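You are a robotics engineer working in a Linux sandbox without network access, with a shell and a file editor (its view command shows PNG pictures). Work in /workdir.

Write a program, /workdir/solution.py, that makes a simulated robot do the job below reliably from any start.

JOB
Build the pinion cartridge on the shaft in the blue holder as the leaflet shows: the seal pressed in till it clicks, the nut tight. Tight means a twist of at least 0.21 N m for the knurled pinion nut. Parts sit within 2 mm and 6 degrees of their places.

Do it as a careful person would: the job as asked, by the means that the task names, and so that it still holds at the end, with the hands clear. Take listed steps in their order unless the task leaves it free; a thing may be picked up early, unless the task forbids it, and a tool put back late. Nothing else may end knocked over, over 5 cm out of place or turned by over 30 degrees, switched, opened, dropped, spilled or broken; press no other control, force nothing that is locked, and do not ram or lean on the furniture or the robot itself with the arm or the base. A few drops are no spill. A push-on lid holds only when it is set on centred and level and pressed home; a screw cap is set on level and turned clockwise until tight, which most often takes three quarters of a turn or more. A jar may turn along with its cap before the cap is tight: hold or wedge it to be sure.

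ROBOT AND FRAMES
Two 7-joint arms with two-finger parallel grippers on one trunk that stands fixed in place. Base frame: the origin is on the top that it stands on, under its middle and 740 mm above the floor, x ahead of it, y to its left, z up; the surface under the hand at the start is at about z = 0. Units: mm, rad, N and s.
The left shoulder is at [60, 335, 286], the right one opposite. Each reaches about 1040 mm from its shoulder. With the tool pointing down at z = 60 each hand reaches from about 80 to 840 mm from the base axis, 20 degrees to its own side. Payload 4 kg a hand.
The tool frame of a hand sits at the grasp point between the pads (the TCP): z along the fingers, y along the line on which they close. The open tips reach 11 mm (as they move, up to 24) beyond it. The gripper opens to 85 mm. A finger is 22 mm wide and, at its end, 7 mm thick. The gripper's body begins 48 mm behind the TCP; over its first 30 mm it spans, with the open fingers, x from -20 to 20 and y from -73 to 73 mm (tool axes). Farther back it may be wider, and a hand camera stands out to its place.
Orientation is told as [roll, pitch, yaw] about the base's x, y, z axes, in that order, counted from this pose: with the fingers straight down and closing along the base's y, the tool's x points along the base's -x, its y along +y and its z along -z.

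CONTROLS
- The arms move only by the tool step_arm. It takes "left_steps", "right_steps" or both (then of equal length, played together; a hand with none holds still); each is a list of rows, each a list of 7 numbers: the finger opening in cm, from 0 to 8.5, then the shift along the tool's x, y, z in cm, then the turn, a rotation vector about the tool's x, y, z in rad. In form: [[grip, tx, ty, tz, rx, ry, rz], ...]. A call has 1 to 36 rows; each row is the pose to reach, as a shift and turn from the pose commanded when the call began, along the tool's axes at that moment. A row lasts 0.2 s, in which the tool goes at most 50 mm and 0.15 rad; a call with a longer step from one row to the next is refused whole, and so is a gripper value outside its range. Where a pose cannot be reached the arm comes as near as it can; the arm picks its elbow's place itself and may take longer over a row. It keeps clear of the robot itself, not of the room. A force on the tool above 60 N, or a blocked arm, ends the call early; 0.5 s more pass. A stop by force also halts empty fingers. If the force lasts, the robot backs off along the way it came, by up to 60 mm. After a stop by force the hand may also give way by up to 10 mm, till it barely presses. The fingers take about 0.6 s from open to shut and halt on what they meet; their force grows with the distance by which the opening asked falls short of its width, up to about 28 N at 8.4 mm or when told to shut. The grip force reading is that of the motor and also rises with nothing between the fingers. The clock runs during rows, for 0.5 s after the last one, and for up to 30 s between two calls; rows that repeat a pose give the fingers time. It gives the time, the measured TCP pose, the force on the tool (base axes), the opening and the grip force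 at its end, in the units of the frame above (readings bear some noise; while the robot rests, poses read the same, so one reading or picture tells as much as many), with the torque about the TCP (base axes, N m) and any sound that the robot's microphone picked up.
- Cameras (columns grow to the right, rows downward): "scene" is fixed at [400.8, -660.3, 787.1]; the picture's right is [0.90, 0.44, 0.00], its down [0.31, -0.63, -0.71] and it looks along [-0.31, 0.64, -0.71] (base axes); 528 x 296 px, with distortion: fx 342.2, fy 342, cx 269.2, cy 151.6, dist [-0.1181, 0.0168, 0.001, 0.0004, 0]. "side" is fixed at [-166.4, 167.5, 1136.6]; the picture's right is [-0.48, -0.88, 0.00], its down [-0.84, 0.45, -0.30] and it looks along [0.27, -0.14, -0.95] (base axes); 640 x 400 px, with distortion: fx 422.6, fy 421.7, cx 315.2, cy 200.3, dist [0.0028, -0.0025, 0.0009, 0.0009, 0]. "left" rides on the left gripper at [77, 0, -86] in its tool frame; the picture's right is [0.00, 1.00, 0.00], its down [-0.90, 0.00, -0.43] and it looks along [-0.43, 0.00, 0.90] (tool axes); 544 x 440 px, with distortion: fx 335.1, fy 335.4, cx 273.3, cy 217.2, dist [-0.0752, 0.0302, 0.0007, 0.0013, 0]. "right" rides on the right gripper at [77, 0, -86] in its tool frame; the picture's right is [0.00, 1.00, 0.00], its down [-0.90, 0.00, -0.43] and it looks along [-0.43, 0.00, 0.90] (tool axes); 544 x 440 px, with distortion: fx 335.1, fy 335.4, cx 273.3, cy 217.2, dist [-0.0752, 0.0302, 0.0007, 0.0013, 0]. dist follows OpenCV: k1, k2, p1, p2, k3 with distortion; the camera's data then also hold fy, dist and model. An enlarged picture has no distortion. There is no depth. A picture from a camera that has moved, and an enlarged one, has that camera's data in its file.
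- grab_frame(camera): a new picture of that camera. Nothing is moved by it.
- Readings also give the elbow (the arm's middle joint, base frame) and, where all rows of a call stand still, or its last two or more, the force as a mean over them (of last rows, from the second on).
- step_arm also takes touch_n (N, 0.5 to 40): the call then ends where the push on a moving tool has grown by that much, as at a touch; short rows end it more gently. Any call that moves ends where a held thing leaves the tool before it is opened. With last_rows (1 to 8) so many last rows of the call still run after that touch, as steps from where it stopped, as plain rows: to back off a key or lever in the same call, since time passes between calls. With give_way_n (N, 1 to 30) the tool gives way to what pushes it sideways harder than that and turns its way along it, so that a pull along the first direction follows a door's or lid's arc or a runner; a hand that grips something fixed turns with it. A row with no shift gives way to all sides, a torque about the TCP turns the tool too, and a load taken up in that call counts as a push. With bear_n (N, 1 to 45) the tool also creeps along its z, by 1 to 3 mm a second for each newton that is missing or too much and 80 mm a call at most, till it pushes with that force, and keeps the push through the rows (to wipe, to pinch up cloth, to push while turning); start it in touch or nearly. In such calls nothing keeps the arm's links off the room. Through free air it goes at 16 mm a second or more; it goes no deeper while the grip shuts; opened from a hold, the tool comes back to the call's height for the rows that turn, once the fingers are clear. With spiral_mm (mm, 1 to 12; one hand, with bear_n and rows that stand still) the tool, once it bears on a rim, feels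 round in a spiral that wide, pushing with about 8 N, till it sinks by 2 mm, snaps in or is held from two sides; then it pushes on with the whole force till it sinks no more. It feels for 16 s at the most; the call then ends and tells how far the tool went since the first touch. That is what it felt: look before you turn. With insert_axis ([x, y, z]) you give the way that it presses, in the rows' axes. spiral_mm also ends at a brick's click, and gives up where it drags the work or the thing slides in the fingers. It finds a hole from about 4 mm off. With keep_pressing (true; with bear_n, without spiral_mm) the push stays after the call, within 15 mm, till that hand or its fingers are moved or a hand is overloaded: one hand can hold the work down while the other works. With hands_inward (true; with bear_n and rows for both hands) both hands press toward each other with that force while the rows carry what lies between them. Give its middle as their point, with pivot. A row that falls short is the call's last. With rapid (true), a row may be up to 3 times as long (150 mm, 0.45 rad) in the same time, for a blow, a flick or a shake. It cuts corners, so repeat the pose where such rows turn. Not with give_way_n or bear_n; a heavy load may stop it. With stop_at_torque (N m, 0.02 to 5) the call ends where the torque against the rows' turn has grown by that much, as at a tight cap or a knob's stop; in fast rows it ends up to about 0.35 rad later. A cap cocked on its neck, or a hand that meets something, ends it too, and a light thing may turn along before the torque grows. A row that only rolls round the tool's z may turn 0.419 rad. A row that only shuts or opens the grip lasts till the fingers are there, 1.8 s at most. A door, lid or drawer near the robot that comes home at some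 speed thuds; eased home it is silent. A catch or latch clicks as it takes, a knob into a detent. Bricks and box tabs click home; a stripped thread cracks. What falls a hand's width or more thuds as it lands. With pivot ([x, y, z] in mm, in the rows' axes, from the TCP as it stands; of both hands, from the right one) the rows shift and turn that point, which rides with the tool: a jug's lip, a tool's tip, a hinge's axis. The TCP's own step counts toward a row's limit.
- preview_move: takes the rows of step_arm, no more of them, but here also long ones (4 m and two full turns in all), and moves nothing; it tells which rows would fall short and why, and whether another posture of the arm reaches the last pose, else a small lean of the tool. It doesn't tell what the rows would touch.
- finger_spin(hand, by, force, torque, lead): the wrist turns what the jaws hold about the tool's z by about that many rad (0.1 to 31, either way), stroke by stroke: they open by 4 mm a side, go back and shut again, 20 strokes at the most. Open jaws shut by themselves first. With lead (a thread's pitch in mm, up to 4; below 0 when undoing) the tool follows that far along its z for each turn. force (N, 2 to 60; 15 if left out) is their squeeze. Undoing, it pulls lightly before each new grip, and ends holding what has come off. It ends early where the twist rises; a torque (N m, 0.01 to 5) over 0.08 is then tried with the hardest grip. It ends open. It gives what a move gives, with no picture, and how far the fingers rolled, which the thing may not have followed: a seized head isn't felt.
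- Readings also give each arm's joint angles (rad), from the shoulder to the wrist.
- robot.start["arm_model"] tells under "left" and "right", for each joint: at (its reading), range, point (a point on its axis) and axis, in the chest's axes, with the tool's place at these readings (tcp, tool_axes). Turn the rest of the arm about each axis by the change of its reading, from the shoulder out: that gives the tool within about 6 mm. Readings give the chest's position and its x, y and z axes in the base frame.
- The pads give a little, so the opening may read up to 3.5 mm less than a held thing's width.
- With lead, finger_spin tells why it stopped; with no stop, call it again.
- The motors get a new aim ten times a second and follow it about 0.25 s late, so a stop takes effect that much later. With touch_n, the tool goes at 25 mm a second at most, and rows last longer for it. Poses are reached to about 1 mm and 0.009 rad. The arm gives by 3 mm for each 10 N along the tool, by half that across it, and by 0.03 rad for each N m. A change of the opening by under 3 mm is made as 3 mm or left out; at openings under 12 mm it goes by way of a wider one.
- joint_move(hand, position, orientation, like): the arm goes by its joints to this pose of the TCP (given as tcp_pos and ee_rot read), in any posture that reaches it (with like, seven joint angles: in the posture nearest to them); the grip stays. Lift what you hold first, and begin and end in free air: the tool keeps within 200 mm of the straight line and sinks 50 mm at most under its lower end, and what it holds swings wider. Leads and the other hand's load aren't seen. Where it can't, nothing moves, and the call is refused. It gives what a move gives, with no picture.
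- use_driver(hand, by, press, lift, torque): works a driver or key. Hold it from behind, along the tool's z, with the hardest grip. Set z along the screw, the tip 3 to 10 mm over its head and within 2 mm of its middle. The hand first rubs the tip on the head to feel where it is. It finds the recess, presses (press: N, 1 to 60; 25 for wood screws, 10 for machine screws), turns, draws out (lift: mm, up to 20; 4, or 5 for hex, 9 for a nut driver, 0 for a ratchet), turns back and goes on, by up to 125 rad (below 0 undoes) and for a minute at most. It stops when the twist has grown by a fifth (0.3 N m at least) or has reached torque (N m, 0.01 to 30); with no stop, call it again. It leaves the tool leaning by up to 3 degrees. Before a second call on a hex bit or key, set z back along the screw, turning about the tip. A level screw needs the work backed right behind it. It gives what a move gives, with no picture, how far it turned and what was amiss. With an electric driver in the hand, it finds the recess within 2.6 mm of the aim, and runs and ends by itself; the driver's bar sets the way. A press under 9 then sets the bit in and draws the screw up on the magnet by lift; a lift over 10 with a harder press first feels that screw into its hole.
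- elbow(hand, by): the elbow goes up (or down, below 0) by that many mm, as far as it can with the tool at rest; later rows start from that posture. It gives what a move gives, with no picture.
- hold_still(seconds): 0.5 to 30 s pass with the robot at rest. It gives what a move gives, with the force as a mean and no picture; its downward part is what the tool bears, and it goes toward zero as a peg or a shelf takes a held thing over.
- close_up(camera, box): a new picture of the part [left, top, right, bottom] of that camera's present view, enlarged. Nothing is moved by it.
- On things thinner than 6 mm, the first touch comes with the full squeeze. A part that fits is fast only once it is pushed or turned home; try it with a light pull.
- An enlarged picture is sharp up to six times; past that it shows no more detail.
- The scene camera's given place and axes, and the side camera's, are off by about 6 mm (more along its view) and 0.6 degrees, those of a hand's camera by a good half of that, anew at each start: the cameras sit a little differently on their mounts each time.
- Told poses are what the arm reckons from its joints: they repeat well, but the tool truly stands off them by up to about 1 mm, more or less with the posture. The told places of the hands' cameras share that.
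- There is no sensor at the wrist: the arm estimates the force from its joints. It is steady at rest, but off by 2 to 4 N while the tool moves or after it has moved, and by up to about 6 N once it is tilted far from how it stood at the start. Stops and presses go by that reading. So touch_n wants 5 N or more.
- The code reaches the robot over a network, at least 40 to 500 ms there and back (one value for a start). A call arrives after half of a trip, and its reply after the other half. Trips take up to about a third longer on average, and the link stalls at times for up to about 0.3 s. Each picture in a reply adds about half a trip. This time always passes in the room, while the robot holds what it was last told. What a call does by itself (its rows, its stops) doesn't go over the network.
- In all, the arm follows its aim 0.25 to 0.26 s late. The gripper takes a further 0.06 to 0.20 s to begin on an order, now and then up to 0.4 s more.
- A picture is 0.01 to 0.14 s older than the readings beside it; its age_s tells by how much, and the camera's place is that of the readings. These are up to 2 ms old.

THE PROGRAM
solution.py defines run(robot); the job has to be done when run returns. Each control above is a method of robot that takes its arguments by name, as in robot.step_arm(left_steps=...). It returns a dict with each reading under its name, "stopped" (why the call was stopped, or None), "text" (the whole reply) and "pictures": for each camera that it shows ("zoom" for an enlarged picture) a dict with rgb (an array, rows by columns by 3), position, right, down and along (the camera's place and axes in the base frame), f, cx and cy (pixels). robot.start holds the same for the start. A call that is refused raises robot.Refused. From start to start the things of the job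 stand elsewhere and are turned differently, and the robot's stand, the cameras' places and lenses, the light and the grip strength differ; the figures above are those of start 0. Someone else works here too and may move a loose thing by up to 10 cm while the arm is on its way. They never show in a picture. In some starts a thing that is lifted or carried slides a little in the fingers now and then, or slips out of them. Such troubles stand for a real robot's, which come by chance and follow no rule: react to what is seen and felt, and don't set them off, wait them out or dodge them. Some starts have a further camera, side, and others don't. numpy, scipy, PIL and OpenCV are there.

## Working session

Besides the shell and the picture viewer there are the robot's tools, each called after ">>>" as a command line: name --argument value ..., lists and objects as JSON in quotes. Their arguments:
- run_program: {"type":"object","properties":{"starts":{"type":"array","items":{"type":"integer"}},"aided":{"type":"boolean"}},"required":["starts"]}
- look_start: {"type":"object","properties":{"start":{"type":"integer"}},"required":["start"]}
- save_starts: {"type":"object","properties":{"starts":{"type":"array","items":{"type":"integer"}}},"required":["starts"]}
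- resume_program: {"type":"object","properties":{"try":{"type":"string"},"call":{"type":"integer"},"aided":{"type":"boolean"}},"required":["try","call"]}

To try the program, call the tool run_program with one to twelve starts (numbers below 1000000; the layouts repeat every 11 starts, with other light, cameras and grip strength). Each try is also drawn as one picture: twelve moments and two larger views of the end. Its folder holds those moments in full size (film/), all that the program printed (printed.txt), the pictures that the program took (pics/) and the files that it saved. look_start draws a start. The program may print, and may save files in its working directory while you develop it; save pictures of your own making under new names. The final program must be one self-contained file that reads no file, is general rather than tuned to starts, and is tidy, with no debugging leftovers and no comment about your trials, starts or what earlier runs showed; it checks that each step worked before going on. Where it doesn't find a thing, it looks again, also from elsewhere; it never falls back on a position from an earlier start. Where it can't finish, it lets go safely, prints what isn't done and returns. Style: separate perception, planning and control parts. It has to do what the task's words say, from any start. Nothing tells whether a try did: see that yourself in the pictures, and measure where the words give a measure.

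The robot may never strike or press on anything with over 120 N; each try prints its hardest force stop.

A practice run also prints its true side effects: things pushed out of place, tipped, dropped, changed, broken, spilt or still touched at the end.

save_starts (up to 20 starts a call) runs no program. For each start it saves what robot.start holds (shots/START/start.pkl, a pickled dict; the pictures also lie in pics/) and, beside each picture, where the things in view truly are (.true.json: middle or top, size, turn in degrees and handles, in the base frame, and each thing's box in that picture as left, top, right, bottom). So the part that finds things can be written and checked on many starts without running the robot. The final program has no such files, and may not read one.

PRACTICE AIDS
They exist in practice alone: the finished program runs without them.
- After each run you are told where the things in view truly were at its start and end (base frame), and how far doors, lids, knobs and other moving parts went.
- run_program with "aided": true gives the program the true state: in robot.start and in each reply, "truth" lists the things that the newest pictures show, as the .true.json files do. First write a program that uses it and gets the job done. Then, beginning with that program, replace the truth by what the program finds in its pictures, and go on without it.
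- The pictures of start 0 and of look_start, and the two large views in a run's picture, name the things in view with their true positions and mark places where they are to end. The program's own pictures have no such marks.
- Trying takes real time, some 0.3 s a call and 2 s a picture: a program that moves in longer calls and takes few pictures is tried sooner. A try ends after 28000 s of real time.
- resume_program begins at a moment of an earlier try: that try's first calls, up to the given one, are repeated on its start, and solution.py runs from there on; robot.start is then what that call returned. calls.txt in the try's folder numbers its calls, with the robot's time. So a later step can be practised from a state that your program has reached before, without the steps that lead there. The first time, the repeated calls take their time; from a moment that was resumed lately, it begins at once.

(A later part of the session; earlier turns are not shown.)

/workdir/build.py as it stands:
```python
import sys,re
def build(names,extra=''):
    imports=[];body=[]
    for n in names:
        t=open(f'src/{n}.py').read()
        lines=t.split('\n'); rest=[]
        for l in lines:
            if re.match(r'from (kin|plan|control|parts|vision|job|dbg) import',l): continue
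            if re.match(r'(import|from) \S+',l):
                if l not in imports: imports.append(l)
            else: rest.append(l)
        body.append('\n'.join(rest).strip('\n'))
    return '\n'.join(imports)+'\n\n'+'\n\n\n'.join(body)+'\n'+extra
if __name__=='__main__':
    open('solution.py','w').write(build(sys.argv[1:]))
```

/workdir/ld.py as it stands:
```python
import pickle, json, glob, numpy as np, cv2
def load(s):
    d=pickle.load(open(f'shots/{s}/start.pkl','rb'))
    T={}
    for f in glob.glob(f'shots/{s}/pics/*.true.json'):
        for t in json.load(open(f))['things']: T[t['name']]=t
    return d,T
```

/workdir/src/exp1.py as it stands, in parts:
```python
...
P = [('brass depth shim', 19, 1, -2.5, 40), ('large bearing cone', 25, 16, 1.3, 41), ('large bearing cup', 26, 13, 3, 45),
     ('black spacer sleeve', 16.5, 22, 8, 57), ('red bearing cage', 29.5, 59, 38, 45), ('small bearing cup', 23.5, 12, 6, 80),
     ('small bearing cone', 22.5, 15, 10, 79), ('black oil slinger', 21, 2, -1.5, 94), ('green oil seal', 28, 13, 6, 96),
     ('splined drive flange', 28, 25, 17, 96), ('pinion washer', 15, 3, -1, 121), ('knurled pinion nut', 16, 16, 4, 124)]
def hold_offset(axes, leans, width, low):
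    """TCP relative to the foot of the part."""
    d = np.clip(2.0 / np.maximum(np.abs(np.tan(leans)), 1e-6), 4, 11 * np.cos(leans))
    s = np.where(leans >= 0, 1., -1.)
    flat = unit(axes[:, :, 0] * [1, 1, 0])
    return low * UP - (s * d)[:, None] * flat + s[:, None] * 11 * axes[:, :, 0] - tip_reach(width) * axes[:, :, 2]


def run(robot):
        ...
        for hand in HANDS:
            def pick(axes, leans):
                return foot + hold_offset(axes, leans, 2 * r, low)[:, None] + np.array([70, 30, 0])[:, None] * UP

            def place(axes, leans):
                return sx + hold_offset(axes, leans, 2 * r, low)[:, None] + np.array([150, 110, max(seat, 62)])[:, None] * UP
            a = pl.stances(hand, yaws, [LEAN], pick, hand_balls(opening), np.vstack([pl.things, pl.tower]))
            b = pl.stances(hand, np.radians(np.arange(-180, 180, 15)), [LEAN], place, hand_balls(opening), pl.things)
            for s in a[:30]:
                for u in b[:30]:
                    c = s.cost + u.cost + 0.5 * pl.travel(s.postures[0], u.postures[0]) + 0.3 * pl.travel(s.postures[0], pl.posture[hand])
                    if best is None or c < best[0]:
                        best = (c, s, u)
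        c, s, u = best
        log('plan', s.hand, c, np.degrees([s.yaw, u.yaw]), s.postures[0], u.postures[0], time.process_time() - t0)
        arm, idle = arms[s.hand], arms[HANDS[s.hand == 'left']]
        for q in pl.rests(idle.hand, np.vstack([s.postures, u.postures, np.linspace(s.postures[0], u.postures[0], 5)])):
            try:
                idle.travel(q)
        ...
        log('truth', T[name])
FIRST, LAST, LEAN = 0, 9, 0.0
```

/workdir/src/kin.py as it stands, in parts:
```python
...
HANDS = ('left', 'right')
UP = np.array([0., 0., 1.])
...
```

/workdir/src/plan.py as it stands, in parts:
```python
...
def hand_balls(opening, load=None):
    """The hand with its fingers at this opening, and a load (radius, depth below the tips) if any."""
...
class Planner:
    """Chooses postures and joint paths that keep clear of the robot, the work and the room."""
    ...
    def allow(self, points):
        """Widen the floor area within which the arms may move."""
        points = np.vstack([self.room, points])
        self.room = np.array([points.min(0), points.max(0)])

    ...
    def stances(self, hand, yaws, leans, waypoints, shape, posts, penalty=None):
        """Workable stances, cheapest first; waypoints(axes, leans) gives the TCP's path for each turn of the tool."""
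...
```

```bash
cd /workdir && cat > t6.py <<'E'
import sys; sys.path.insert(0,'src')
from ld import *; import time
import os; os.chdir('/tmp'); from exp1 import *; os.chdir('/workdir')
def truth(s):
    T={}
    for k in (s+11,s): T.update(load(k)[1])
    if s==1:
        T['brass depth shim']=dict(centre=[33,-110,16],yaw=-75,foot_top_z=[15,16]); T['pinion washer']=dict(centre=[64,-226,16],yaw=-75,foot_top_z=[15,18])
    return load(s)[0],T
if __name__=='__main__':
  leans=np.radians([-20,-10,0,5,10,15,20,25,30,36])
  for L in range(11):
    d,T=truth(L); pl=Planner(d)
    sx=np.array((T['pinion shaft']['centre'][:2] if 'pinion shaft' in T else {3:[180,-20],6:[120,0],8:[150,0],9:[130,0]}[L])+[0.])
    where = {n: np.array(T[n]['centre'][:2] + [T[n]['foot_top_z'][0]]) for n, *_ in P}
    pl.tower = np.array([(*sx[:2], 12, 0, 142), (*sx[:2], 43, 0, 112), (*sx[:2], 70, 0, 15)])
    xs = [w[0] for w in where.values()]
    pl.strip = np.array([min(xs) - 70, max(xs) + 70]); pl.allow(sx[:2] + [[-330, -420], [330, 420]])
    print('L',L,sx,'pinion shaft' in T)
    for i, (name, r, h, low, seat) in enumerate(P):
        pl.things = np.array([(*where[n][:2], (41 if 'cage' in n else rr), 0, where[n][2] + hh) for n, rr, hh, *_ in P[i + 1:]]).reshape(-1, 5)
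        foot=where[name]; opening=min(2*r+14,85)
        yaws = np.radians(np.arange(-180, 180, 15))
        if foot[2] > 10: yaws = np.radians(T[name]['yaw'] + 90 + np.array([0, 180, -15, 15, 165, 195]))
        out=''
        for hand in HANDS:
            pick=lambda axes, leans: foot + hold_offset(axes, leans, 2 * r, low)[:, None] + np.array([70, 30, 0])[:, None] * UP
            place=lambda axes, leans: sx + hold_offset(axes, leans, 2 * r, low)[:, None] + np.array([150, 110, max(seat, 62)])[:, None] * UP
            tower=pl.tower if i>4 else pl.tower[[0,2]]
            a = pl.stances(hand, yaws, leans, pick, hand_balls(opening), np.vstack([pl.things, tower]))
            b = pl.stances(hand, np.radians(np.arange(-180, 180, 15)), leans, place, hand_balls(opening), pl.things)
            out+='  %s '%hand[0]+' '.join('%s'%(lambda x,y:'%4.1f'%(min(x)+min(y)) if x and y else ('  p ' if x else ('  s ' if y else '  . ')))([s.cost for s in a if s.lean==l],[s.cost for s in b if s.lean==l]) for l in leans)
        print('  %-22s'%name,'%-14s'%foot[:2].astype(int),out)
E
python3 t6.py
```

```text
L 0 [180. -30.   0.] True
  brass depth shim       [ 57 237]        l   s    s    s    s    s    s    s    s    s    s   r   s    s    s    s    s    s    s    s   2.2  1.4
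  large bearing cone     [201  56]        l   s   1.9  0.8  1.9   s   3.8   s   4.5  4.2  4.3  r  0.6  0.3  0.6  1.9   s   2.3  1.0  1.1  1.4  1.7
  large bearing cup      [142 145]        l  0.3  1.5   s    s   1.6  1.2  0.6  0.4  0.4  0.4  r  0.0  0.0  0.1  0.0  0.0  0.0  0.0  0.0  0.0  0.0
  black spacer sleeve    [163 240]        l  2.2   s    s    s    s    s   2.2  1.5  0.9  0.4  r  0.0  0.0  0.1  0.0  0.0  0.0  0.0  0.0  0.0  0.0
  red bearing cage       [319  92]        l  0.0  0.0  0.0  0.0  0.0  0.0  0.0  0.0  0.0  0.0  r  0.0  0.0  0.2  0.1  0.0  0.0  0.0  0.0  0.0  0.0
  small bearing cup      [ 164 -121]      l  0.4  0.4   s    s   1.4  1.6  0.6  1.1  2.0  2.8  r   s    s    s    s    s    s    s    s    s    s 
  small bearing cone     [ 151 -262]      l  0.0  0.0  0.7  2.0  1.5  1.9  0.4  0.0  0.0  0.0  r   s    s    s    s    s    s    s   2.6  1.5  0.8
  black oil slinger      [ 45 176]        l   s    s    s    s    s    s    s    s   3.2  2.6  r  1.0  1.1  1.3  1.2  1.1  1.1  1.0  0.9  0.7  0.6
  green oil seal         [ 90 -81]        l  1.1  1.2  1.6   s   1.2  1.2  1.1  1.0  1.0  1.9  r   s    s   3.6   s    s    s    s    s    s    s 
  splined drive flange   [ 255 -227]      l  0.0  0.0  0.0  0.0  0.0  0.0  0.0  0.0  0.0  0.0  r  0.0  1.0   s   1.7  1.1  0.7  0.4  0.4  0.4  0.4
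  pinion washer          [ 33 119]        l  1.4   s    s    s    s   1.7  1.4  1.0  0.9  0.8  r  0.0  0.0  0.1  0.0  0.0  0.0  0.0  0.0  0.0  0.0
  knurled pinion nut     [ 158 -329]      l  0.0  0.4   s    s    s    s    s   0.9  0.1  0.0  r   s    s    s    s    s    s    s    s   2.5  1.4
L 1 [ 180. -430.    0.] True
  brass depth shim       [  33 -110]      l  1.4   p    p    p    p   2.2  1.3  1.3  1.3  1.3  r  4.2   p    .    .    p   5.1  4.2  3.2  2.8  2.3
  large bearing cone     [ 146 -348]      l   s    .    .    .    .    s    s    s    s    s   r   s    .    .    .    .    s    s    s    s    s 
  large bearing cup      [ 232 -185]      l  0.1   p    p    p    p   0.8  0.0  0.0  0.0  0.0  r  1.3   p    .    p    p   2.5  1.7  1.2  0.8  0.8
  black spacer sleeve    [232 -91]        l  0.2   p    p    p    p   0.9  0.0  0.0  0.0  0.0  r  1.2   p    p    p    p   1.7  1.2  0.7  0.4  0.6
  red bearing cage       [ 251 -283]      l  0.5   p    p    p    p   1.4  0.2  0.0  0.0  0.0  r  1.3  3.6   .    .   3.8  2.6  1.5  0.9  0.8  0.8
  small bearing cup      [ 211 -522]      l   s    .    .    .    .    s    s    s    s    s   r  1.1  2.7   .    .   4.1  2.5  1.5  1.0  0.8  0.8
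  small bearing cone     [ 124 -670]      l   s    .    .    .    .    s    s    s    s    s   r  1.1  2.1   p    p   2.1  1.6  1.1  0.6  0.4  0.4
  black oil slinger      [  49 -170]      l  1.2   p    p    p    p   2.0  1.1  0.9  0.8  0.6  r   s    s    .    .    s    s    s   3.2  2.7  1.9
  green oil seal         [  57 -519]      l   s    .    .    .    .    s    s    s    s    s   r  1.5  4.0   .    .   4.0  2.8  1.8  0.9  0.8  0.8
  splined drive flange   [ 265 -608]      l   s    .    .    .    .    s    s    s    s    s   r  0.8  1.8   p    p   1.8  1.3  0.8  0.4  0.4  0.4
  pinion washer          [  64 -226]      l  0.1   p    .    .    .    s    s   1.5  0.0  0.0  r   s    s    .    .    s    s    s    s    s   2.3
  knurled pinion nut     [   4 -652]      l   s    .    .    .    .    s    s    s    s    s   r  0.7  1.7   p   3.2  1.7  1.2  0.7  0.4  0.4  0.4
L 2 [120. -20.   0.] True
  brass depth shim       [ 223 -292]      l  1.2  1.1  1.2  1.1  1.1  1.2  1.2  1.2  1.2  1.6  r  2.3   s    s    s    s   3.3  2.6  1.9  1.3  1.0
  large bearing cone     [250 -22]        l  0.0  0.0  0.0  0.0  0.0  0.0  0.0  0.0  0.0  0.0  r  0.0  0.0  0.1  0.0  0.0  0.0  0.0  0.0  0.0  0.0
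  large bearing cup      [ 138 -144]      l  0.0  0.0  0.0  0.0  0.0  0.0  0.0  0.0  0.0  0.0  r  0.5  1.6   s    s   1.6  1.2  0.6  0.4  0.4  0.5
  black spacer sleeve    [  52 -219]      l  0.1  0.0  1.1  1.6  1.7  2.1  0.8  0.4  0.4  0.0  r   s    s    s    s    s    s    s   2.8  2.2  2.2
  red bearing cage       [  -5 -131]      l  0.0  0.0  0.0  0.0  0.0  0.0  0.0  0.0  0.0  0.0  r  1.3  1.8   s   2.2  1.4  1.0  0.6  0.5  0.4  0.9
  small bearing cup      [113  74]        l   s    s    s    s    s    s    s    s    s    s   r  0.2  0.2   s    s   1.8  1.3  0.6  0.6  1.6  1.4
  small bearing cone     [163 234]        l  2.1   s    s    s    s    s   2.1  1.4  0.8  0.4  r  0.0  0.0  0.1  0.0  0.0  0.0  0.0  0.0  0.0  0.0
  black oil slinger      [ 233 -230]      l  1.1  1.2  1.4  1.3  1.2  1.2  1.1  1.0  1.3  1.4  r  1.8  2.9   s    s   2.9  2.5  2.1  1.8  1.2  1.1
  green oil seal         [222 143]        l  0.0  0.4  2.1  1.1  0.6  0.2  0.0  0.2  0.4  0.4  r  0.0  0.0  0.1  0.0  0.0  0.0  0.0  0.0  0.0  0.0
  splined drive flange   [-16 129]        l  1.7  1.8   s   2.1  1.5  1.1  1.0  0.7  1.1  2.1  r  0.0  0.0  0.1  0.0  0.0  0.0  0.0  0.0  0.0  0.0
  pinion washer          [ 241 -173]      l  0.0  0.0  0.0  0.0  0.0  0.0  0.0  0.0  0.0  0.0  r  0.0  0.7  2.7  1.3  0.7  0.4  0.2  0.2  0.4  0.4
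  knurled pinion nut     [315 121]        l  0.0  0.0  0.0  0.0  0.0  0.0  0.0  0.0  0.0  0.0  r  0.0  0.0  0.1  0.0  0.0  0.0  0.0  0.0  0.0  0.0
L 3 [180. -20.   0.] False
  brass depth shim       [ 315 -193]      l  1.0  1.1  1.3  1.2  1.1  1.1  1.0  0.9  0.8  0.6  r  2.0  1.2  1.9  1.3  1.2  1.1  1.0  1.0  1.2   s 
  large bearing cone     [323   5]        l  0.0  0.0  0.0  0.0  0.0  0.0  0.0  0.0  0.0  0.0  r  0.0  0.0  0.0  0.0  0.0  0.0  0.0  0.0  0.0  0.0
  large bearing cup      [ 90 -76]        l  1.4  1.7  2.0  1.4  1.5  1.5  1.4  1.3  1.7  2.4  r  3.5   s   3.9  3.0  2.8  2.5  2.2  1.9  2.2  2.8
  black spacer sleeve    [ 147 -293]      l  0.0  0.8   s    s    s    s    s   2.3  0.6  0.0  r   s    s    s    s    s    s    s    s   3.1  1.3
  red bearing cage       [ 101 -188]      l  0.0  0.0  0.0  0.0  0.0  0.0  0.0  0.0  0.0  0.0  r  1.5   s    s    s    s    s   1.8  1.2  0.6  0.4
  small bearing cup      [202 110]        l  0.0  0.0  1.6  0.7  0.3  0.0  0.0  0.0  0.4  0.4  r  0.0  0.0  0.0  0.0  0.0  0.0  0.0  0.0  0.0  0.0
  small bearing cone     [124 195]        l  1.6   s    s    s    s    s   1.8  1.2  0.6  0.4  r  0.0  0.0  0.1  0.0  0.0  0.0  0.0  0.0  0.0  0.0
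  black oil slinger      [ 323 -131]      l  1.1  1.3  1.4  1.3  1.3  1.3  1.1  1.0  0.8  0.7  r  2.2  1.3  1.4  1.3  1.3  1.3  1.1  1.0  0.8  3.2
  green oil seal         [285 208]        l  0.0  0.2  1.8  0.9  0.3  0.0  0.0  0.1  0.4  0.4  r  0.0  0.0  0.0  0.0  0.0  0.0  0.0  0.0  0.0  0.0
  splined drive flange   [  9 193]        l  1.6   s    s    s    s    s   1.9  1.6  1.1  0.4  r  0.0  0.0  0.1  0.0  0.0  0.0  0.0  0.0  0.0  0.0
  pinion washer          [330 -74]        l  0.2  0.0  0.0  0.0  0.0  0.0  0.0  0.0  0.0  0.1  r  1.2  0.1  0.0  0.0  0.0  0.0  0.0  0.0  0.7   s 
  knurled pinion nut     [283 274]        l  0.0  0.8   s   1.5  0.9  0.6  0.4  0.4  0.4  0.4  r  0.0  0.0  0.0  0.0  0.0  0.0  0.0  0.0  0.0  0.0
L 4 [ 180. -330.    0.] True
  brass depth shim       [  57 -105]      l  1.1  1.2  1.7  2.1  1.9  1.9  1.4  1.0  0.8  0.6  r  4.4   p    .    .    p    p   6.2  3.4  2.5  1.5
  large bearing cone     [ 140 -233]      l  0.3  0.2  1.1  1.2  1.4  1.4  0.7  0.3  0.2  0.1  r   s    .    .    .    .    .    s    s   5.0  2.6
  large bearing cup      [ 246 -100]      l  0.0  0.0  0.6  0.9  1.3  1.2  0.3  0.0  0.0  0.0  r  2.2   p    p    p    p    p   4.1  1.7  1.1  0.8
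  black spacer sleeve    [271  12]        l  0.0  0.0  0.4  0.7  0.6  0.5  0.2  0.0  0.0  0.0  r  2.1   p    p    p    p    p   3.0  1.6  1.0  0.4
  red bearing cage       [ 242 -213]      l  0.0  0.0  1.0  1.5  1.9  1.8  0.4  0.0  0.0  0.0  r  1.8   p    .    p    p    p   2.7  1.9  1.3  0.8
  small bearing cup      [ 246 -426]      l  1.9   s    s    s    s   3.1  2.4  2.8  2.3  1.8  r  2.0   p    .    .    p    p   2.8  1.9  1.4  0.8
  small bearing cone     [ 140 -547]      l   s    s    s    s    s    s    s    s    s   0.8  r  1.9   p    .    p    p    p   2.6  1.9  1.3  0.8
  black oil slinger      [  59 -167]      l  1.1  1.2  1.7  2.1  2.0  1.9  1.4  0.9  0.8  0.6  r   s    .    .    .    .    .    s    s   3.5  2.3
  green oil seal         [  62 -436]      l   s    s    s    s    s    s    s    s    s    s   r   s    .    .    .    .    .    s    s   2.7  1.4
  splined drive flange   [ 228 -523]      l   s    s    s    s    s    s    s    s   1.0  0.0  r  1.6   p    p    p    p   3.7  2.0  1.3  1.0  0.8
  pinion washer          [  61 -225]      l  0.6  1.4   s    s    s    s    s    s   0.8  0.0  r   s    .    .    .    .    s    s    s    s    s 
  knurled pinion nut     [  11 -598]      l   s    s    s    s    s    s    s    s    s    s   r  1.5   p    p    p    p   3.7  1.9  1.2  0.8  0.8
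L 5 [120.  30.   0.] True
  brass depth shim       [ 246 -166]      l  1.2  1.4  1.6  1.5  1.4  1.4  1.2  1.1  0.9  1.5  r  1.5  1.8  3.4  2.5  1.8  1.5  1.6  1.5  1.3  2.0
  large bearing cone     [261  38]        l  0.0  0.0  0.1  0.1  0.0  0.0  0.0  0.0  0.0  0.0  r  0.0  0.0  0.0  0.0  0.0  0.0  0.0  0.0  0.0  0.0
  large bearing cup      [  21 -220]      l  0.1  0.0  0.5  1.3  1.1  1.0  0.3  0.5  1.3  1.5  r   s    s    s    s    s    s    s   2.3  2.5   s 
  black spacer sleeve    [ 185 -234]      l  0.0  0.0  0.2  0.1  0.0  0.0  0.0  0.0  0.0  0.0  r  1.3   s    s    s    s    s   1.6  1.0  0.4  0.4
  red bearing cage       [  -6 -107]      l  0.0  0.0  0.2  0.2  0.3  0.0  0.0  0.0  0.1  0.4  r  2.9  1.9  2.7  1.6  1.5  1.2  1.4  2.2  3.0  4.2
  small bearing cup      [164 153]        l  0.2  1.4   s    s   1.5  1.1  0.5  0.4  0.4  0.4  r  0.0  0.0  0.0  0.0  0.0  0.0  0.0  0.0  0.0  0.0
  small bearing cone     [170 279]        l   s    s    s    s    s    s    s   1.9  1.3  0.6  r  0.0  0.0  0.0  0.5  0.5  0.7  0.0  0.0  0.0  0.0
  black oil slinger      [ 234 -106]      l  1.1  1.2  1.5  1.3  1.2  1.2  1.1  0.9  0.8  0.6  r  1.1  1.2  2.2  1.6  1.2  1.2  1.1  0.9  1.1  1.8
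  green oil seal         [270 138]        l  0.0  0.0  1.1  0.2  0.0  0.0  0.0  0.0  0.0  0.4  r  0.0  0.0  0.0  0.0  0.0  0.0  0.0  0.0  0.0  0.0
  splined drive flange   [ 47 208]        l   s    s    s    s    s    s    s   1.9  1.3  0.7  r  0.0  0.0  0.0  0.8  0.6  0.6  0.0  0.0  0.0  0.0
  pinion washer          [224 -49]        l  0.0  0.0  0.1  0.0  0.0  0.0  0.0  0.0  0.0  0.0  r  0.0  0.0  0.0  0.0  0.0  0.0  0.0  0.0  0.0  0.4
  knurled pinion nut     [263 318]        l  0.8  1.7   s    s   1.5  1.1  0.7  0.4  0.4  0.4  r  0.0  0.0  0.0  0.0  0.0  0.0  0.0  0.0  0.0  0.0
L 6 [120.   0.   0.] False
  brass depth shim       [ 274 -258]      l  1.0  1.1  1.2  1.2  1.1  1.1  1.0  1.2  1.2  1.3  r  1.5  2.1   s   2.8  2.1  1.7  1.4  1.3  1.2   s 
  large bearing cone     [175 -83]        l  0.0  0.0  0.0  0.3  0.9  0.3  0.4  0.4  0.4  0.4  r  1.9  1.8  1.3  1.2  0.9  1.9  1.9  2.2  2.0  1.3
  large bearing cup      [ 193 -181]      l  0.0  0.0  0.0  0.0  0.0  0.0  0.0  0.0  0.0  0.0  r  0.3  1.6   s    s   1.6  1.2  0.6  0.4  0.4  0.4
  black spacer sleeve    [  12 -257]      l  0.3  3.1   s    s    s    s    s    s   1.7  1.3  r   s    s    s    s    s    s    s    s    s   3.1
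  red bearing cage       [  58 -151]      l  0.0  0.0  0.1  0.0  0.0  0.0  0.0  0.0  0.0  0.0  r  1.0  2.1   s    s   2.1  1.5  1.0  0.4  0.4  0.4
  small bearing cup      [236  33]        l  0.0  0.0  0.0  0.0  0.0  0.0  0.0  0.0  0.0  0.0  r  0.0  0.0  0.0  0.0  0.0  0.0  0.0  0.0  0.0  0.0
  small bearing cone     [165 270]        l   s    s    s    s    s    s    s   2.0  1.3  0.6  r  0.0  0.0  0.1  0.5  0.8  0.7  0.1  0.0  0.0  0.0
  black oil slinger      [ 283 -196]      l  1.1  1.3  1.4  1.3  1.3  1.2  1.1  1.0  0.8  1.3  r   s   1.5  2.9  2.1  1.5  1.3  1.1  1.3  1.2   s 
  green oil seal         [188 194]        l  0.6  2.2   s    s   2.2  1.4  0.9  0.4  0.4  0.4  r  0.0  0.0  0.0  0.0  0.0  0.0  0.0  0.0  0.0  0.0
  splined drive flange   [ 75 185]        l  1.6   s    s    s    s    s   1.9  1.3  0.7  0.4  r  0.0  0.0  0.1  0.0  0.0  0.0  0.0  0.0  0.0  0.0
  pinion washer          [ 291 -139]      l  0.0  0.0  0.0  0.0  0.0  0.0  0.0  0.0  0.0  0.0  r  1.4  0.8  0.4  0.0  0.0  0.0  0.0  0.0  0.7  2.0
  knurled pinion nut     [152 333]        l   s    s    s    s    s    s    s    s   4.5  1.5  r  0.0  1.3   s    s    s    s    s   2.3  0.6  0.0
L 7 [170. -20.   0.] True
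  brass depth shim       [ 341 -322]      l  1.3  1.4  2.6  1.9  1.4  1.3  1.3  1.3  1.2  1.4  r   s   1.2  2.3  1.7  1.7  1.6  1.5  1.4  1.2   s 
  large bearing cone     [269 -73]        l  0.0  0.0  0.0  0.0  0.0  0.0  0.0  0.0  0.0  0.0  r  0.0  0.0  0.0  0.0  0.0  0.0  0.0  0.0  0.0  0.0
  large bearing cup      [ 169 -187]      l  0.0  0.0  0.0  0.0  0.0  0.0  0.0  0.0  0.0  0.0  r  0.8   s    s    s    s   1.7  1.1  0.5  0.4  0.4
  black spacer sleeve    [ 198 -349]      l  0.0  0.0  0.4  0.0  0.0  0.0  0.0  0.0  0.0  0.0  r  2.1   s    s    s    s    s   2.1  1.5  0.9  0.4
  red bearing cage       [  56 -189]      l  0.0  0.0  0.0  0.0  0.0  0.0  0.0  0.0  0.0  0.0  r  1.7   s    s    s    s    s   1.9  1.3  0.8  0.4
  small bearing cup      [154  67]        l   s    s    s    s    s    s    s    s    s    s   r  0.8  0.8   s    s   2.2  2.5  1.2  1.2  1.0  1.3
  small bearing cone     [ 75 228]        l   s    s    s    s    s    s    s    s   2.0  1.1  r  0.0  0.1   s    s    s    s   2.3  0.7  0.0  0.0
  black oil slinger      [ 345 -260]      l  1.0  1.1  1.3  1.2  1.1  1.2  1.0  0.9  0.8  1.2  r   s   1.2  1.9  1.4  1.2  1.6  1.5  1.3  1.9   s 
  green oil seal         [273 104]        l  0.0  0.0  0.2  0.0  0.0  0.0  0.0  0.0  0.0  0.1  r  0.0  0.0  0.0  0.0  0.0  0.0  0.0  0.0  0.0  0.0
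  splined drive flange   [ 40 129]        l  1.0  1.9   s    s   1.5  1.1  0.9  0.7  0.8  0.8  r  0.0  0.0  0.1  0.0  0.0  0.0  0.0  0.0  0.0  0.0
  pinion washer          [ 349 -202]      l  0.0  0.0  0.0  0.0  0.0  0.0  0.0  0.0  0.0  0.0  r  2.1  1.3  0.0  0.0  0.0  0.0  0.0  0.3   s    s 
  knurled pinion nut     [198 291]        l  1.7   s    s    s    s    s   2.6  1.4  0.8  0.4  r  0.0  0.0  0.0  0.0  0.0  0.0  0.0  0.0  0.0  0.0
L 8 [150.   0.   0.] False
  brass depth shim       [ 294 -203]      l  1.2  1.4  1.5  1.4  1.4  1.4  1.2  1.1  0.9  1.5  r  1.2  1.4  2.9  2.1  1.5  1.4  1.3  1.5  1.3   s 
  large bearing cone     [284  15]        l  0.0  0.0  0.0  0.0  0.0  0.0  0.0  0.0  0.0  0.0  r  0.0  0.0  0.0  0.0  0.0  0.0  0.0  0.0  0.0  0.0
  large bearing cup      [ 185 -135]      l  0.0  0.0  0.0  0.0  0.0  0.0  0.0  0.0  0.0  0.0  r  0.0  0.7   s   1.6  0.9  0.4  0.4  0.4  0.4  0.4
  black spacer sleeve    [ 277 -264]      l  0.0  0.0  0.0  0.0  0.0  0.0  0.0  0.0  0.0  0.0  r  0.0  0.8   s   1.6  1.0  0.5  0.4  0.4  0.4  0.4
  red bearing cage       [  20 -148]      l  0.0  0.0  0.1  0.0  0.0  0.0  0.0  0.0  0.0  0.0  r  1.3  2.5   s    s   1.9  1.3  1.0  0.4  0.4  0.4
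  small bearing cup      [113 160]        l  1.1   s    s    s    s   1.6  1.1  0.6  0.4  0.4  r  0.0  0.0  0.0  0.0  0.0  0.0  0.0  0.0  0.0  0.0
  small bearing cone     [181 285]        l   s    s    s    s    s    s    s   1.8  1.1  0.4  r  0.0  0.0  0.0  0.0  0.0  0.0  0.0  0.0  0.0  0.0
  black oil slinger      [ 298 -142]      l  1.0  1.2  1.3  1.2  1.2  1.2  1.0  0.9  0.8  0.6  r  1.9  1.2  1.6  1.2  1.2  1.2  1.0  0.9  0.8  3.7
  green oil seal         [231  89]        l  0.0  0.0  0.6  0.1  0.0  0.0  0.0  0.0  0.0  0.3  r  0.0  0.0  0.0  0.1  0.0  0.0  0.0  0.0  0.0  0.0
  splined drive flange   [14 99]          l   s    s    s   2.2   s    s    s    s    s    s   r  0.0  0.0  0.1  0.9  0.7  0.3  0.1  0.0  0.0  0.0
  pinion washer          [302 -84]        l  0.0  0.0  0.0  0.0  0.0  0.0  0.0  0.0  0.0  0.0  r  1.1  0.0  0.0  0.0  0.0  0.0  0.0  0.0  0.0  1.7
  knurled pinion nut     [315 205]        l  0.0  0.0  0.9  0.2  0.0  0.0  0.0  0.0  0.0  0.4  r  0.0  0.0  0.0  0.0  0.0  0.0  0.0  0.0  0.0  0.0
L 9 [130.   0.   0.] False
  brass depth shim       [ 266 -231]      l  1.1  1.3  1.4  1.3  1.3  1.3  1.1  1.0  1.4  1.3  r  1.4  2.3   s   3.0  2.3  1.9  1.5  1.4  1.3  1.1
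  large bearing cone     [ 169 -152]      l  0.0  0.0  0.0  0.0  0.0  0.0  0.0  0.0  0.0  0.0  r  0.1  1.3   s    s   1.5  1.0  0.4  0.4  0.4  0.4
  large bearing cup      [  31 -109]      l  0.1  0.0  0.0  0.1  0.0  0.0  0.0  0.6  0.8  0.4  r   s    s    s   2.2  2.5   s    s    s   2.8  1.9
  black spacer sleeve    [ 170 -234]      l  0.0  0.0  0.0  0.0  0.0  0.0  0.0  0.0  0.0  0.0  r  1.6   s    s    s    s    s   1.9  1.3  0.7  0.4
  red bearing cage       [  26 -227]      l  0.0  0.0  1.6   s    s    s   1.9  0.4  0.1  0.0  r   s    s    s    s    s    s    s   3.6  1.7  1.2
  small bearing cup      [235   0]        l  0.0  0.0  1.1  2.0  0.6  0.3  0.0  0.0  0.0  0.0  r  0.0  0.0  1.1  2.0  0.6  0.3  0.0  0.0  0.0  0.0
  small bearing cone     [ 55 201]        l   s    s    s    s    s    s    s   1.7  1.1  0.4  r  0.0  0.0  0.0  0.0  0.0  0.0  0.0  0.0  0.0  0.0
  black oil slinger      [ 281 -171]      l  1.0  1.1  1.3  1.2  1.1  1.1  1.0  0.9  0.7  0.6  r  1.1  1.2  2.4  1.8  1.2  1.1  1.0  0.9  0.9  2.4
  green oil seal         [254 167]        l  0.0  0.2  1.9  0.9  0.4  0.2  0.0  0.1  0.4  0.4  r  0.0  0.0  0.0  0.0  0.0  0.0  0.0  0.0  0.0  0.0
  splined drive flange   [ 13 117]        l   s    s    s   1.8  1.3  1.4  2.5  2.9  3.8  3.2  r  0.0  0.0  0.0  0.0  0.0  0.0  0.0  0.0  0.0  0.0
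  pinion washer          [ 294 -114]      l  0.0  0.0  0.0  0.0  0.0  0.0  0.0  0.0  0.0  0.0  r  0.4  0.3  0.0  0.0  0.0  0.0  0.0  0.0  0.2  0.7
  knurled pinion nut     [175 161]        l  0.2  1.4   s    s   1.5  1.1  0.5  0.4  0.4  0.4  r  0.0  0.0  0.0  0.0  0.0  0.0  0.0  0.0  0.0  0.0
L 10 [170. -20.   0.] True
  brass depth shim       [ 319 -270]      l  1.2  1.4  1.5  1.4  1.4  1.3  1.2  1.0  0.9  1.4  r  1.2  1.3  2.9  2.0  1.5  1.3  1.4  1.5  1.3  1.1
  large bearing cone     [ 190 -173]      l  0.0  0.0  0.0  0.0  0.0  0.0  0.0  0.0  0.0  0.0  r  0.2  1.5   s    s   1.5  1.1  0.5  0.4  0.4  0.4
  large bearing cup      [ 225 -259]      l  0.0  0.0  0.0  0.0  0.0  0.0  0.0  0.0  0.0  0.0  r  0.8   s    s    s    s   1.7  1.1  0.5  0.4  0.4
  black spacer sleeve    [ 316 -349]      l  0.0  0.0   s   0.6  0.0  0.0  0.0  0.0  0.0  0.0  r  0.0  0.1  1.8  0.8  0.3  0.0  0.0  0.0  0.4  0.4
  red bearing cage       [  43 -132]      l  0.0  0.0  0.0  0.0  0.0  0.0  0.0  0.0  0.0  0.0  r  0.6  1.7   s    s   1.5  1.1  0.5  0.4  0.4  0.4
  small bearing cup      [171 142]        l  0.0  1.1   s   2.1  1.2  0.8  0.4  0.4  0.4  0.4  r  0.0  0.0  0.0  0.0  0.0  0.0  0.0  0.0  0.0  0.0
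  small bearing cone     [ 85 226]        l   s    s    s    s    s    s    s    s   1.7  0.9  r  0.0  0.0  2.1   s    s    s   1.9  0.2  0.0  0.0
  black oil slinger      [ 336 -211]      l  1.0  1.1  1.2  1.1  1.1  1.1  1.0  0.9  0.7  0.6  r  1.0  1.1  1.6  1.1  1.1  1.1  1.0  0.9  0.8  1.0
  green oil seal         [341  76]        l  0.0  0.0  0.0  0.0  0.0  0.0  0.0  0.0  0.0  0.0  r  0.0  0.0  0.0  0.0  0.0  0.0  0.0  0.0  0.0  0.0
  splined drive flange   [ 21 126]        l  1.3  2.3   s    s   1.4  1.1  1.3  1.4  1.6  2.0  r  0.0  0.0  0.1  0.0  0.0  0.0  0.0  0.0  0.0  0.0
  pinion washer          [ 353 -155]      l  0.0  0.0  0.0  0.0  0.0  0.0  0.0  0.0  0.0  0.0  r  0.3  0.0  0.0  0.0  0.0  0.0  0.0  0.0  0.1  1.0
  knurled pinion nut     [271 236]        l  0.0  0.7   s   1.5  1.0  0.4  0.3  0.4  0.4  0.4  r  0.0  0.0  0.0  0.0  0.0  0.0  0.0  0.0  0.0  0.0
```

```bash
cd /workdir && python3 - <<'E'
t=open('src/exp1.py').read()
t=t.replace("[LEAN]","LEANS").replace("""            for s in a[:30]:
                for u in b[:30]:
                    c = s.cost""","""            for s in a[:200]:
                for u in [u for u in b if u.lean == s.lean][:20]:
                    c = 20 * abs(s.lean - LEAN) + s.cost""").replace("FIRST, LAST, LEAN = 0, 9, 0.0","FIRST, LAST, LEAN = 0, 9, np.radians(30)\nLEANS = np.radians([0, 15, 30, 36])")
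open('src/exp1.py','w').write(t)
E
python3 build.py kin plan control dbg exp1
```

```text
(no output)
```

>>> run_program --starts '[0]' --aided true

```text
start 0: the program crashed; ended at 1 s after 1 calls; force stops 0; side effects: none; picture: runs/010_start0/film.png
truly, at the start (base frame, mm): brass depth shim middle [57.0, 237.0, 16.0], turned -101.0 degrees; large bearing cone middle [201.0, 56.0, 8.0], turned -56.0 degrees; large bearing cup middle [142.0, 145.0, 7.0], turned -68.0 degrees; black spacer sleeve middle [163.0, 240.0, 11.0], turned -126.0 degrees; red bearing cage middle [319.0, 92.0, 30.0], turned -87.0 degrees; small bearing cup middle [164.0, -121.0, 6.0], turned -93.0 degrees; small bearing cone middle [151.0, -262.0, 8.0], turned -102.0 degrees; black oil slinger middle [45.0, 176.0, 16.0], turned -101.0 degrees; splined drive flange middle [255.0, -227.0, 13.0], turned -62.0 degrees; pinion washer middle [33.0, 119.0, 17.0], turned -101.0 degrees; green oil seal middle [90.0, -81.0, 6.0], turned -75.0 degrees; knurled pinion nut middle [158.0, -329.0, 8.0], turned -62.0 degrees; pinion leaflet middle [514.0, -67.0, 133.0], turned -84.0 degrees; pinion shaft middle [180.0, -30.0, 70.0], turned -90.0 degrees; white tray middle [305.0, 585.0, 13.0], turned -90.0 degrees
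truly, at the end (base frame, mm): brass depth shim middle [57.0, 237.0, 16.0], turned -101.0 degrees; large bearing cone middle [201.0, 56.0, 8.0], turned -56.0 degrees; large bearing cup middle [142.0, 145.0, 7.0], turned -68.0 degrees; black spacer sleeve middle [163.0, 240.0, 11.0], turned -126.0 degrees; red bearing cage middle [319.0, 92.0, 30.0], turned -87.0 degrees; small bearing cup middle [164.0, -121.0, 6.0], turned -93.0 degrees; small bearing cone middle [151.0, -262.0, 8.0], turned -102.0 degrees; black oil slinger middle [45.0, 176.0, 16.0], turned -101.0 degrees; splined drive flange middle [255.0, -227.0, 13.0], turned -62.0 degrees; pinion washer middle [33.0, 119.0, 17.0], turned -101.0 degrees; green oil seal middle [90.0, -81.0, 6.0], turned -75.0 degrees; knurled pinion nut middle [158.0, -329.0, 8.0], turned -62.0 degrees; pinion leaflet middle [514.0, -67.0, 133.0], turned -84.0 degrees; pinion shaft middle [180.0, -30.0, 70.0], turned -90.0 degrees; white tray middle [305.0, 585.0, 13.0], turned -90.0 degrees
Traceback (most recent call last):
  File "solution.py", line 551, in run
    arm.travel(s.postures[0])
    ~~~~~~~~~~^^^^^^^^^^^^^^^
  File "solution.py", line 445, in travel
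    self.swing(leg)
    ~~~~~~~~~~^^^^^
  File "solution.py", line 429, in swing
    stopped = self.call('joint_move', hand=self.hand, position=tcp[0].tolist(),
  File "solution.py", line 375, in call
    raise Trouble(f'{control} was refused: {refusal}') from None
<run_path>.Trouble: joint_move was refused: it found no way there; nothing moved
```

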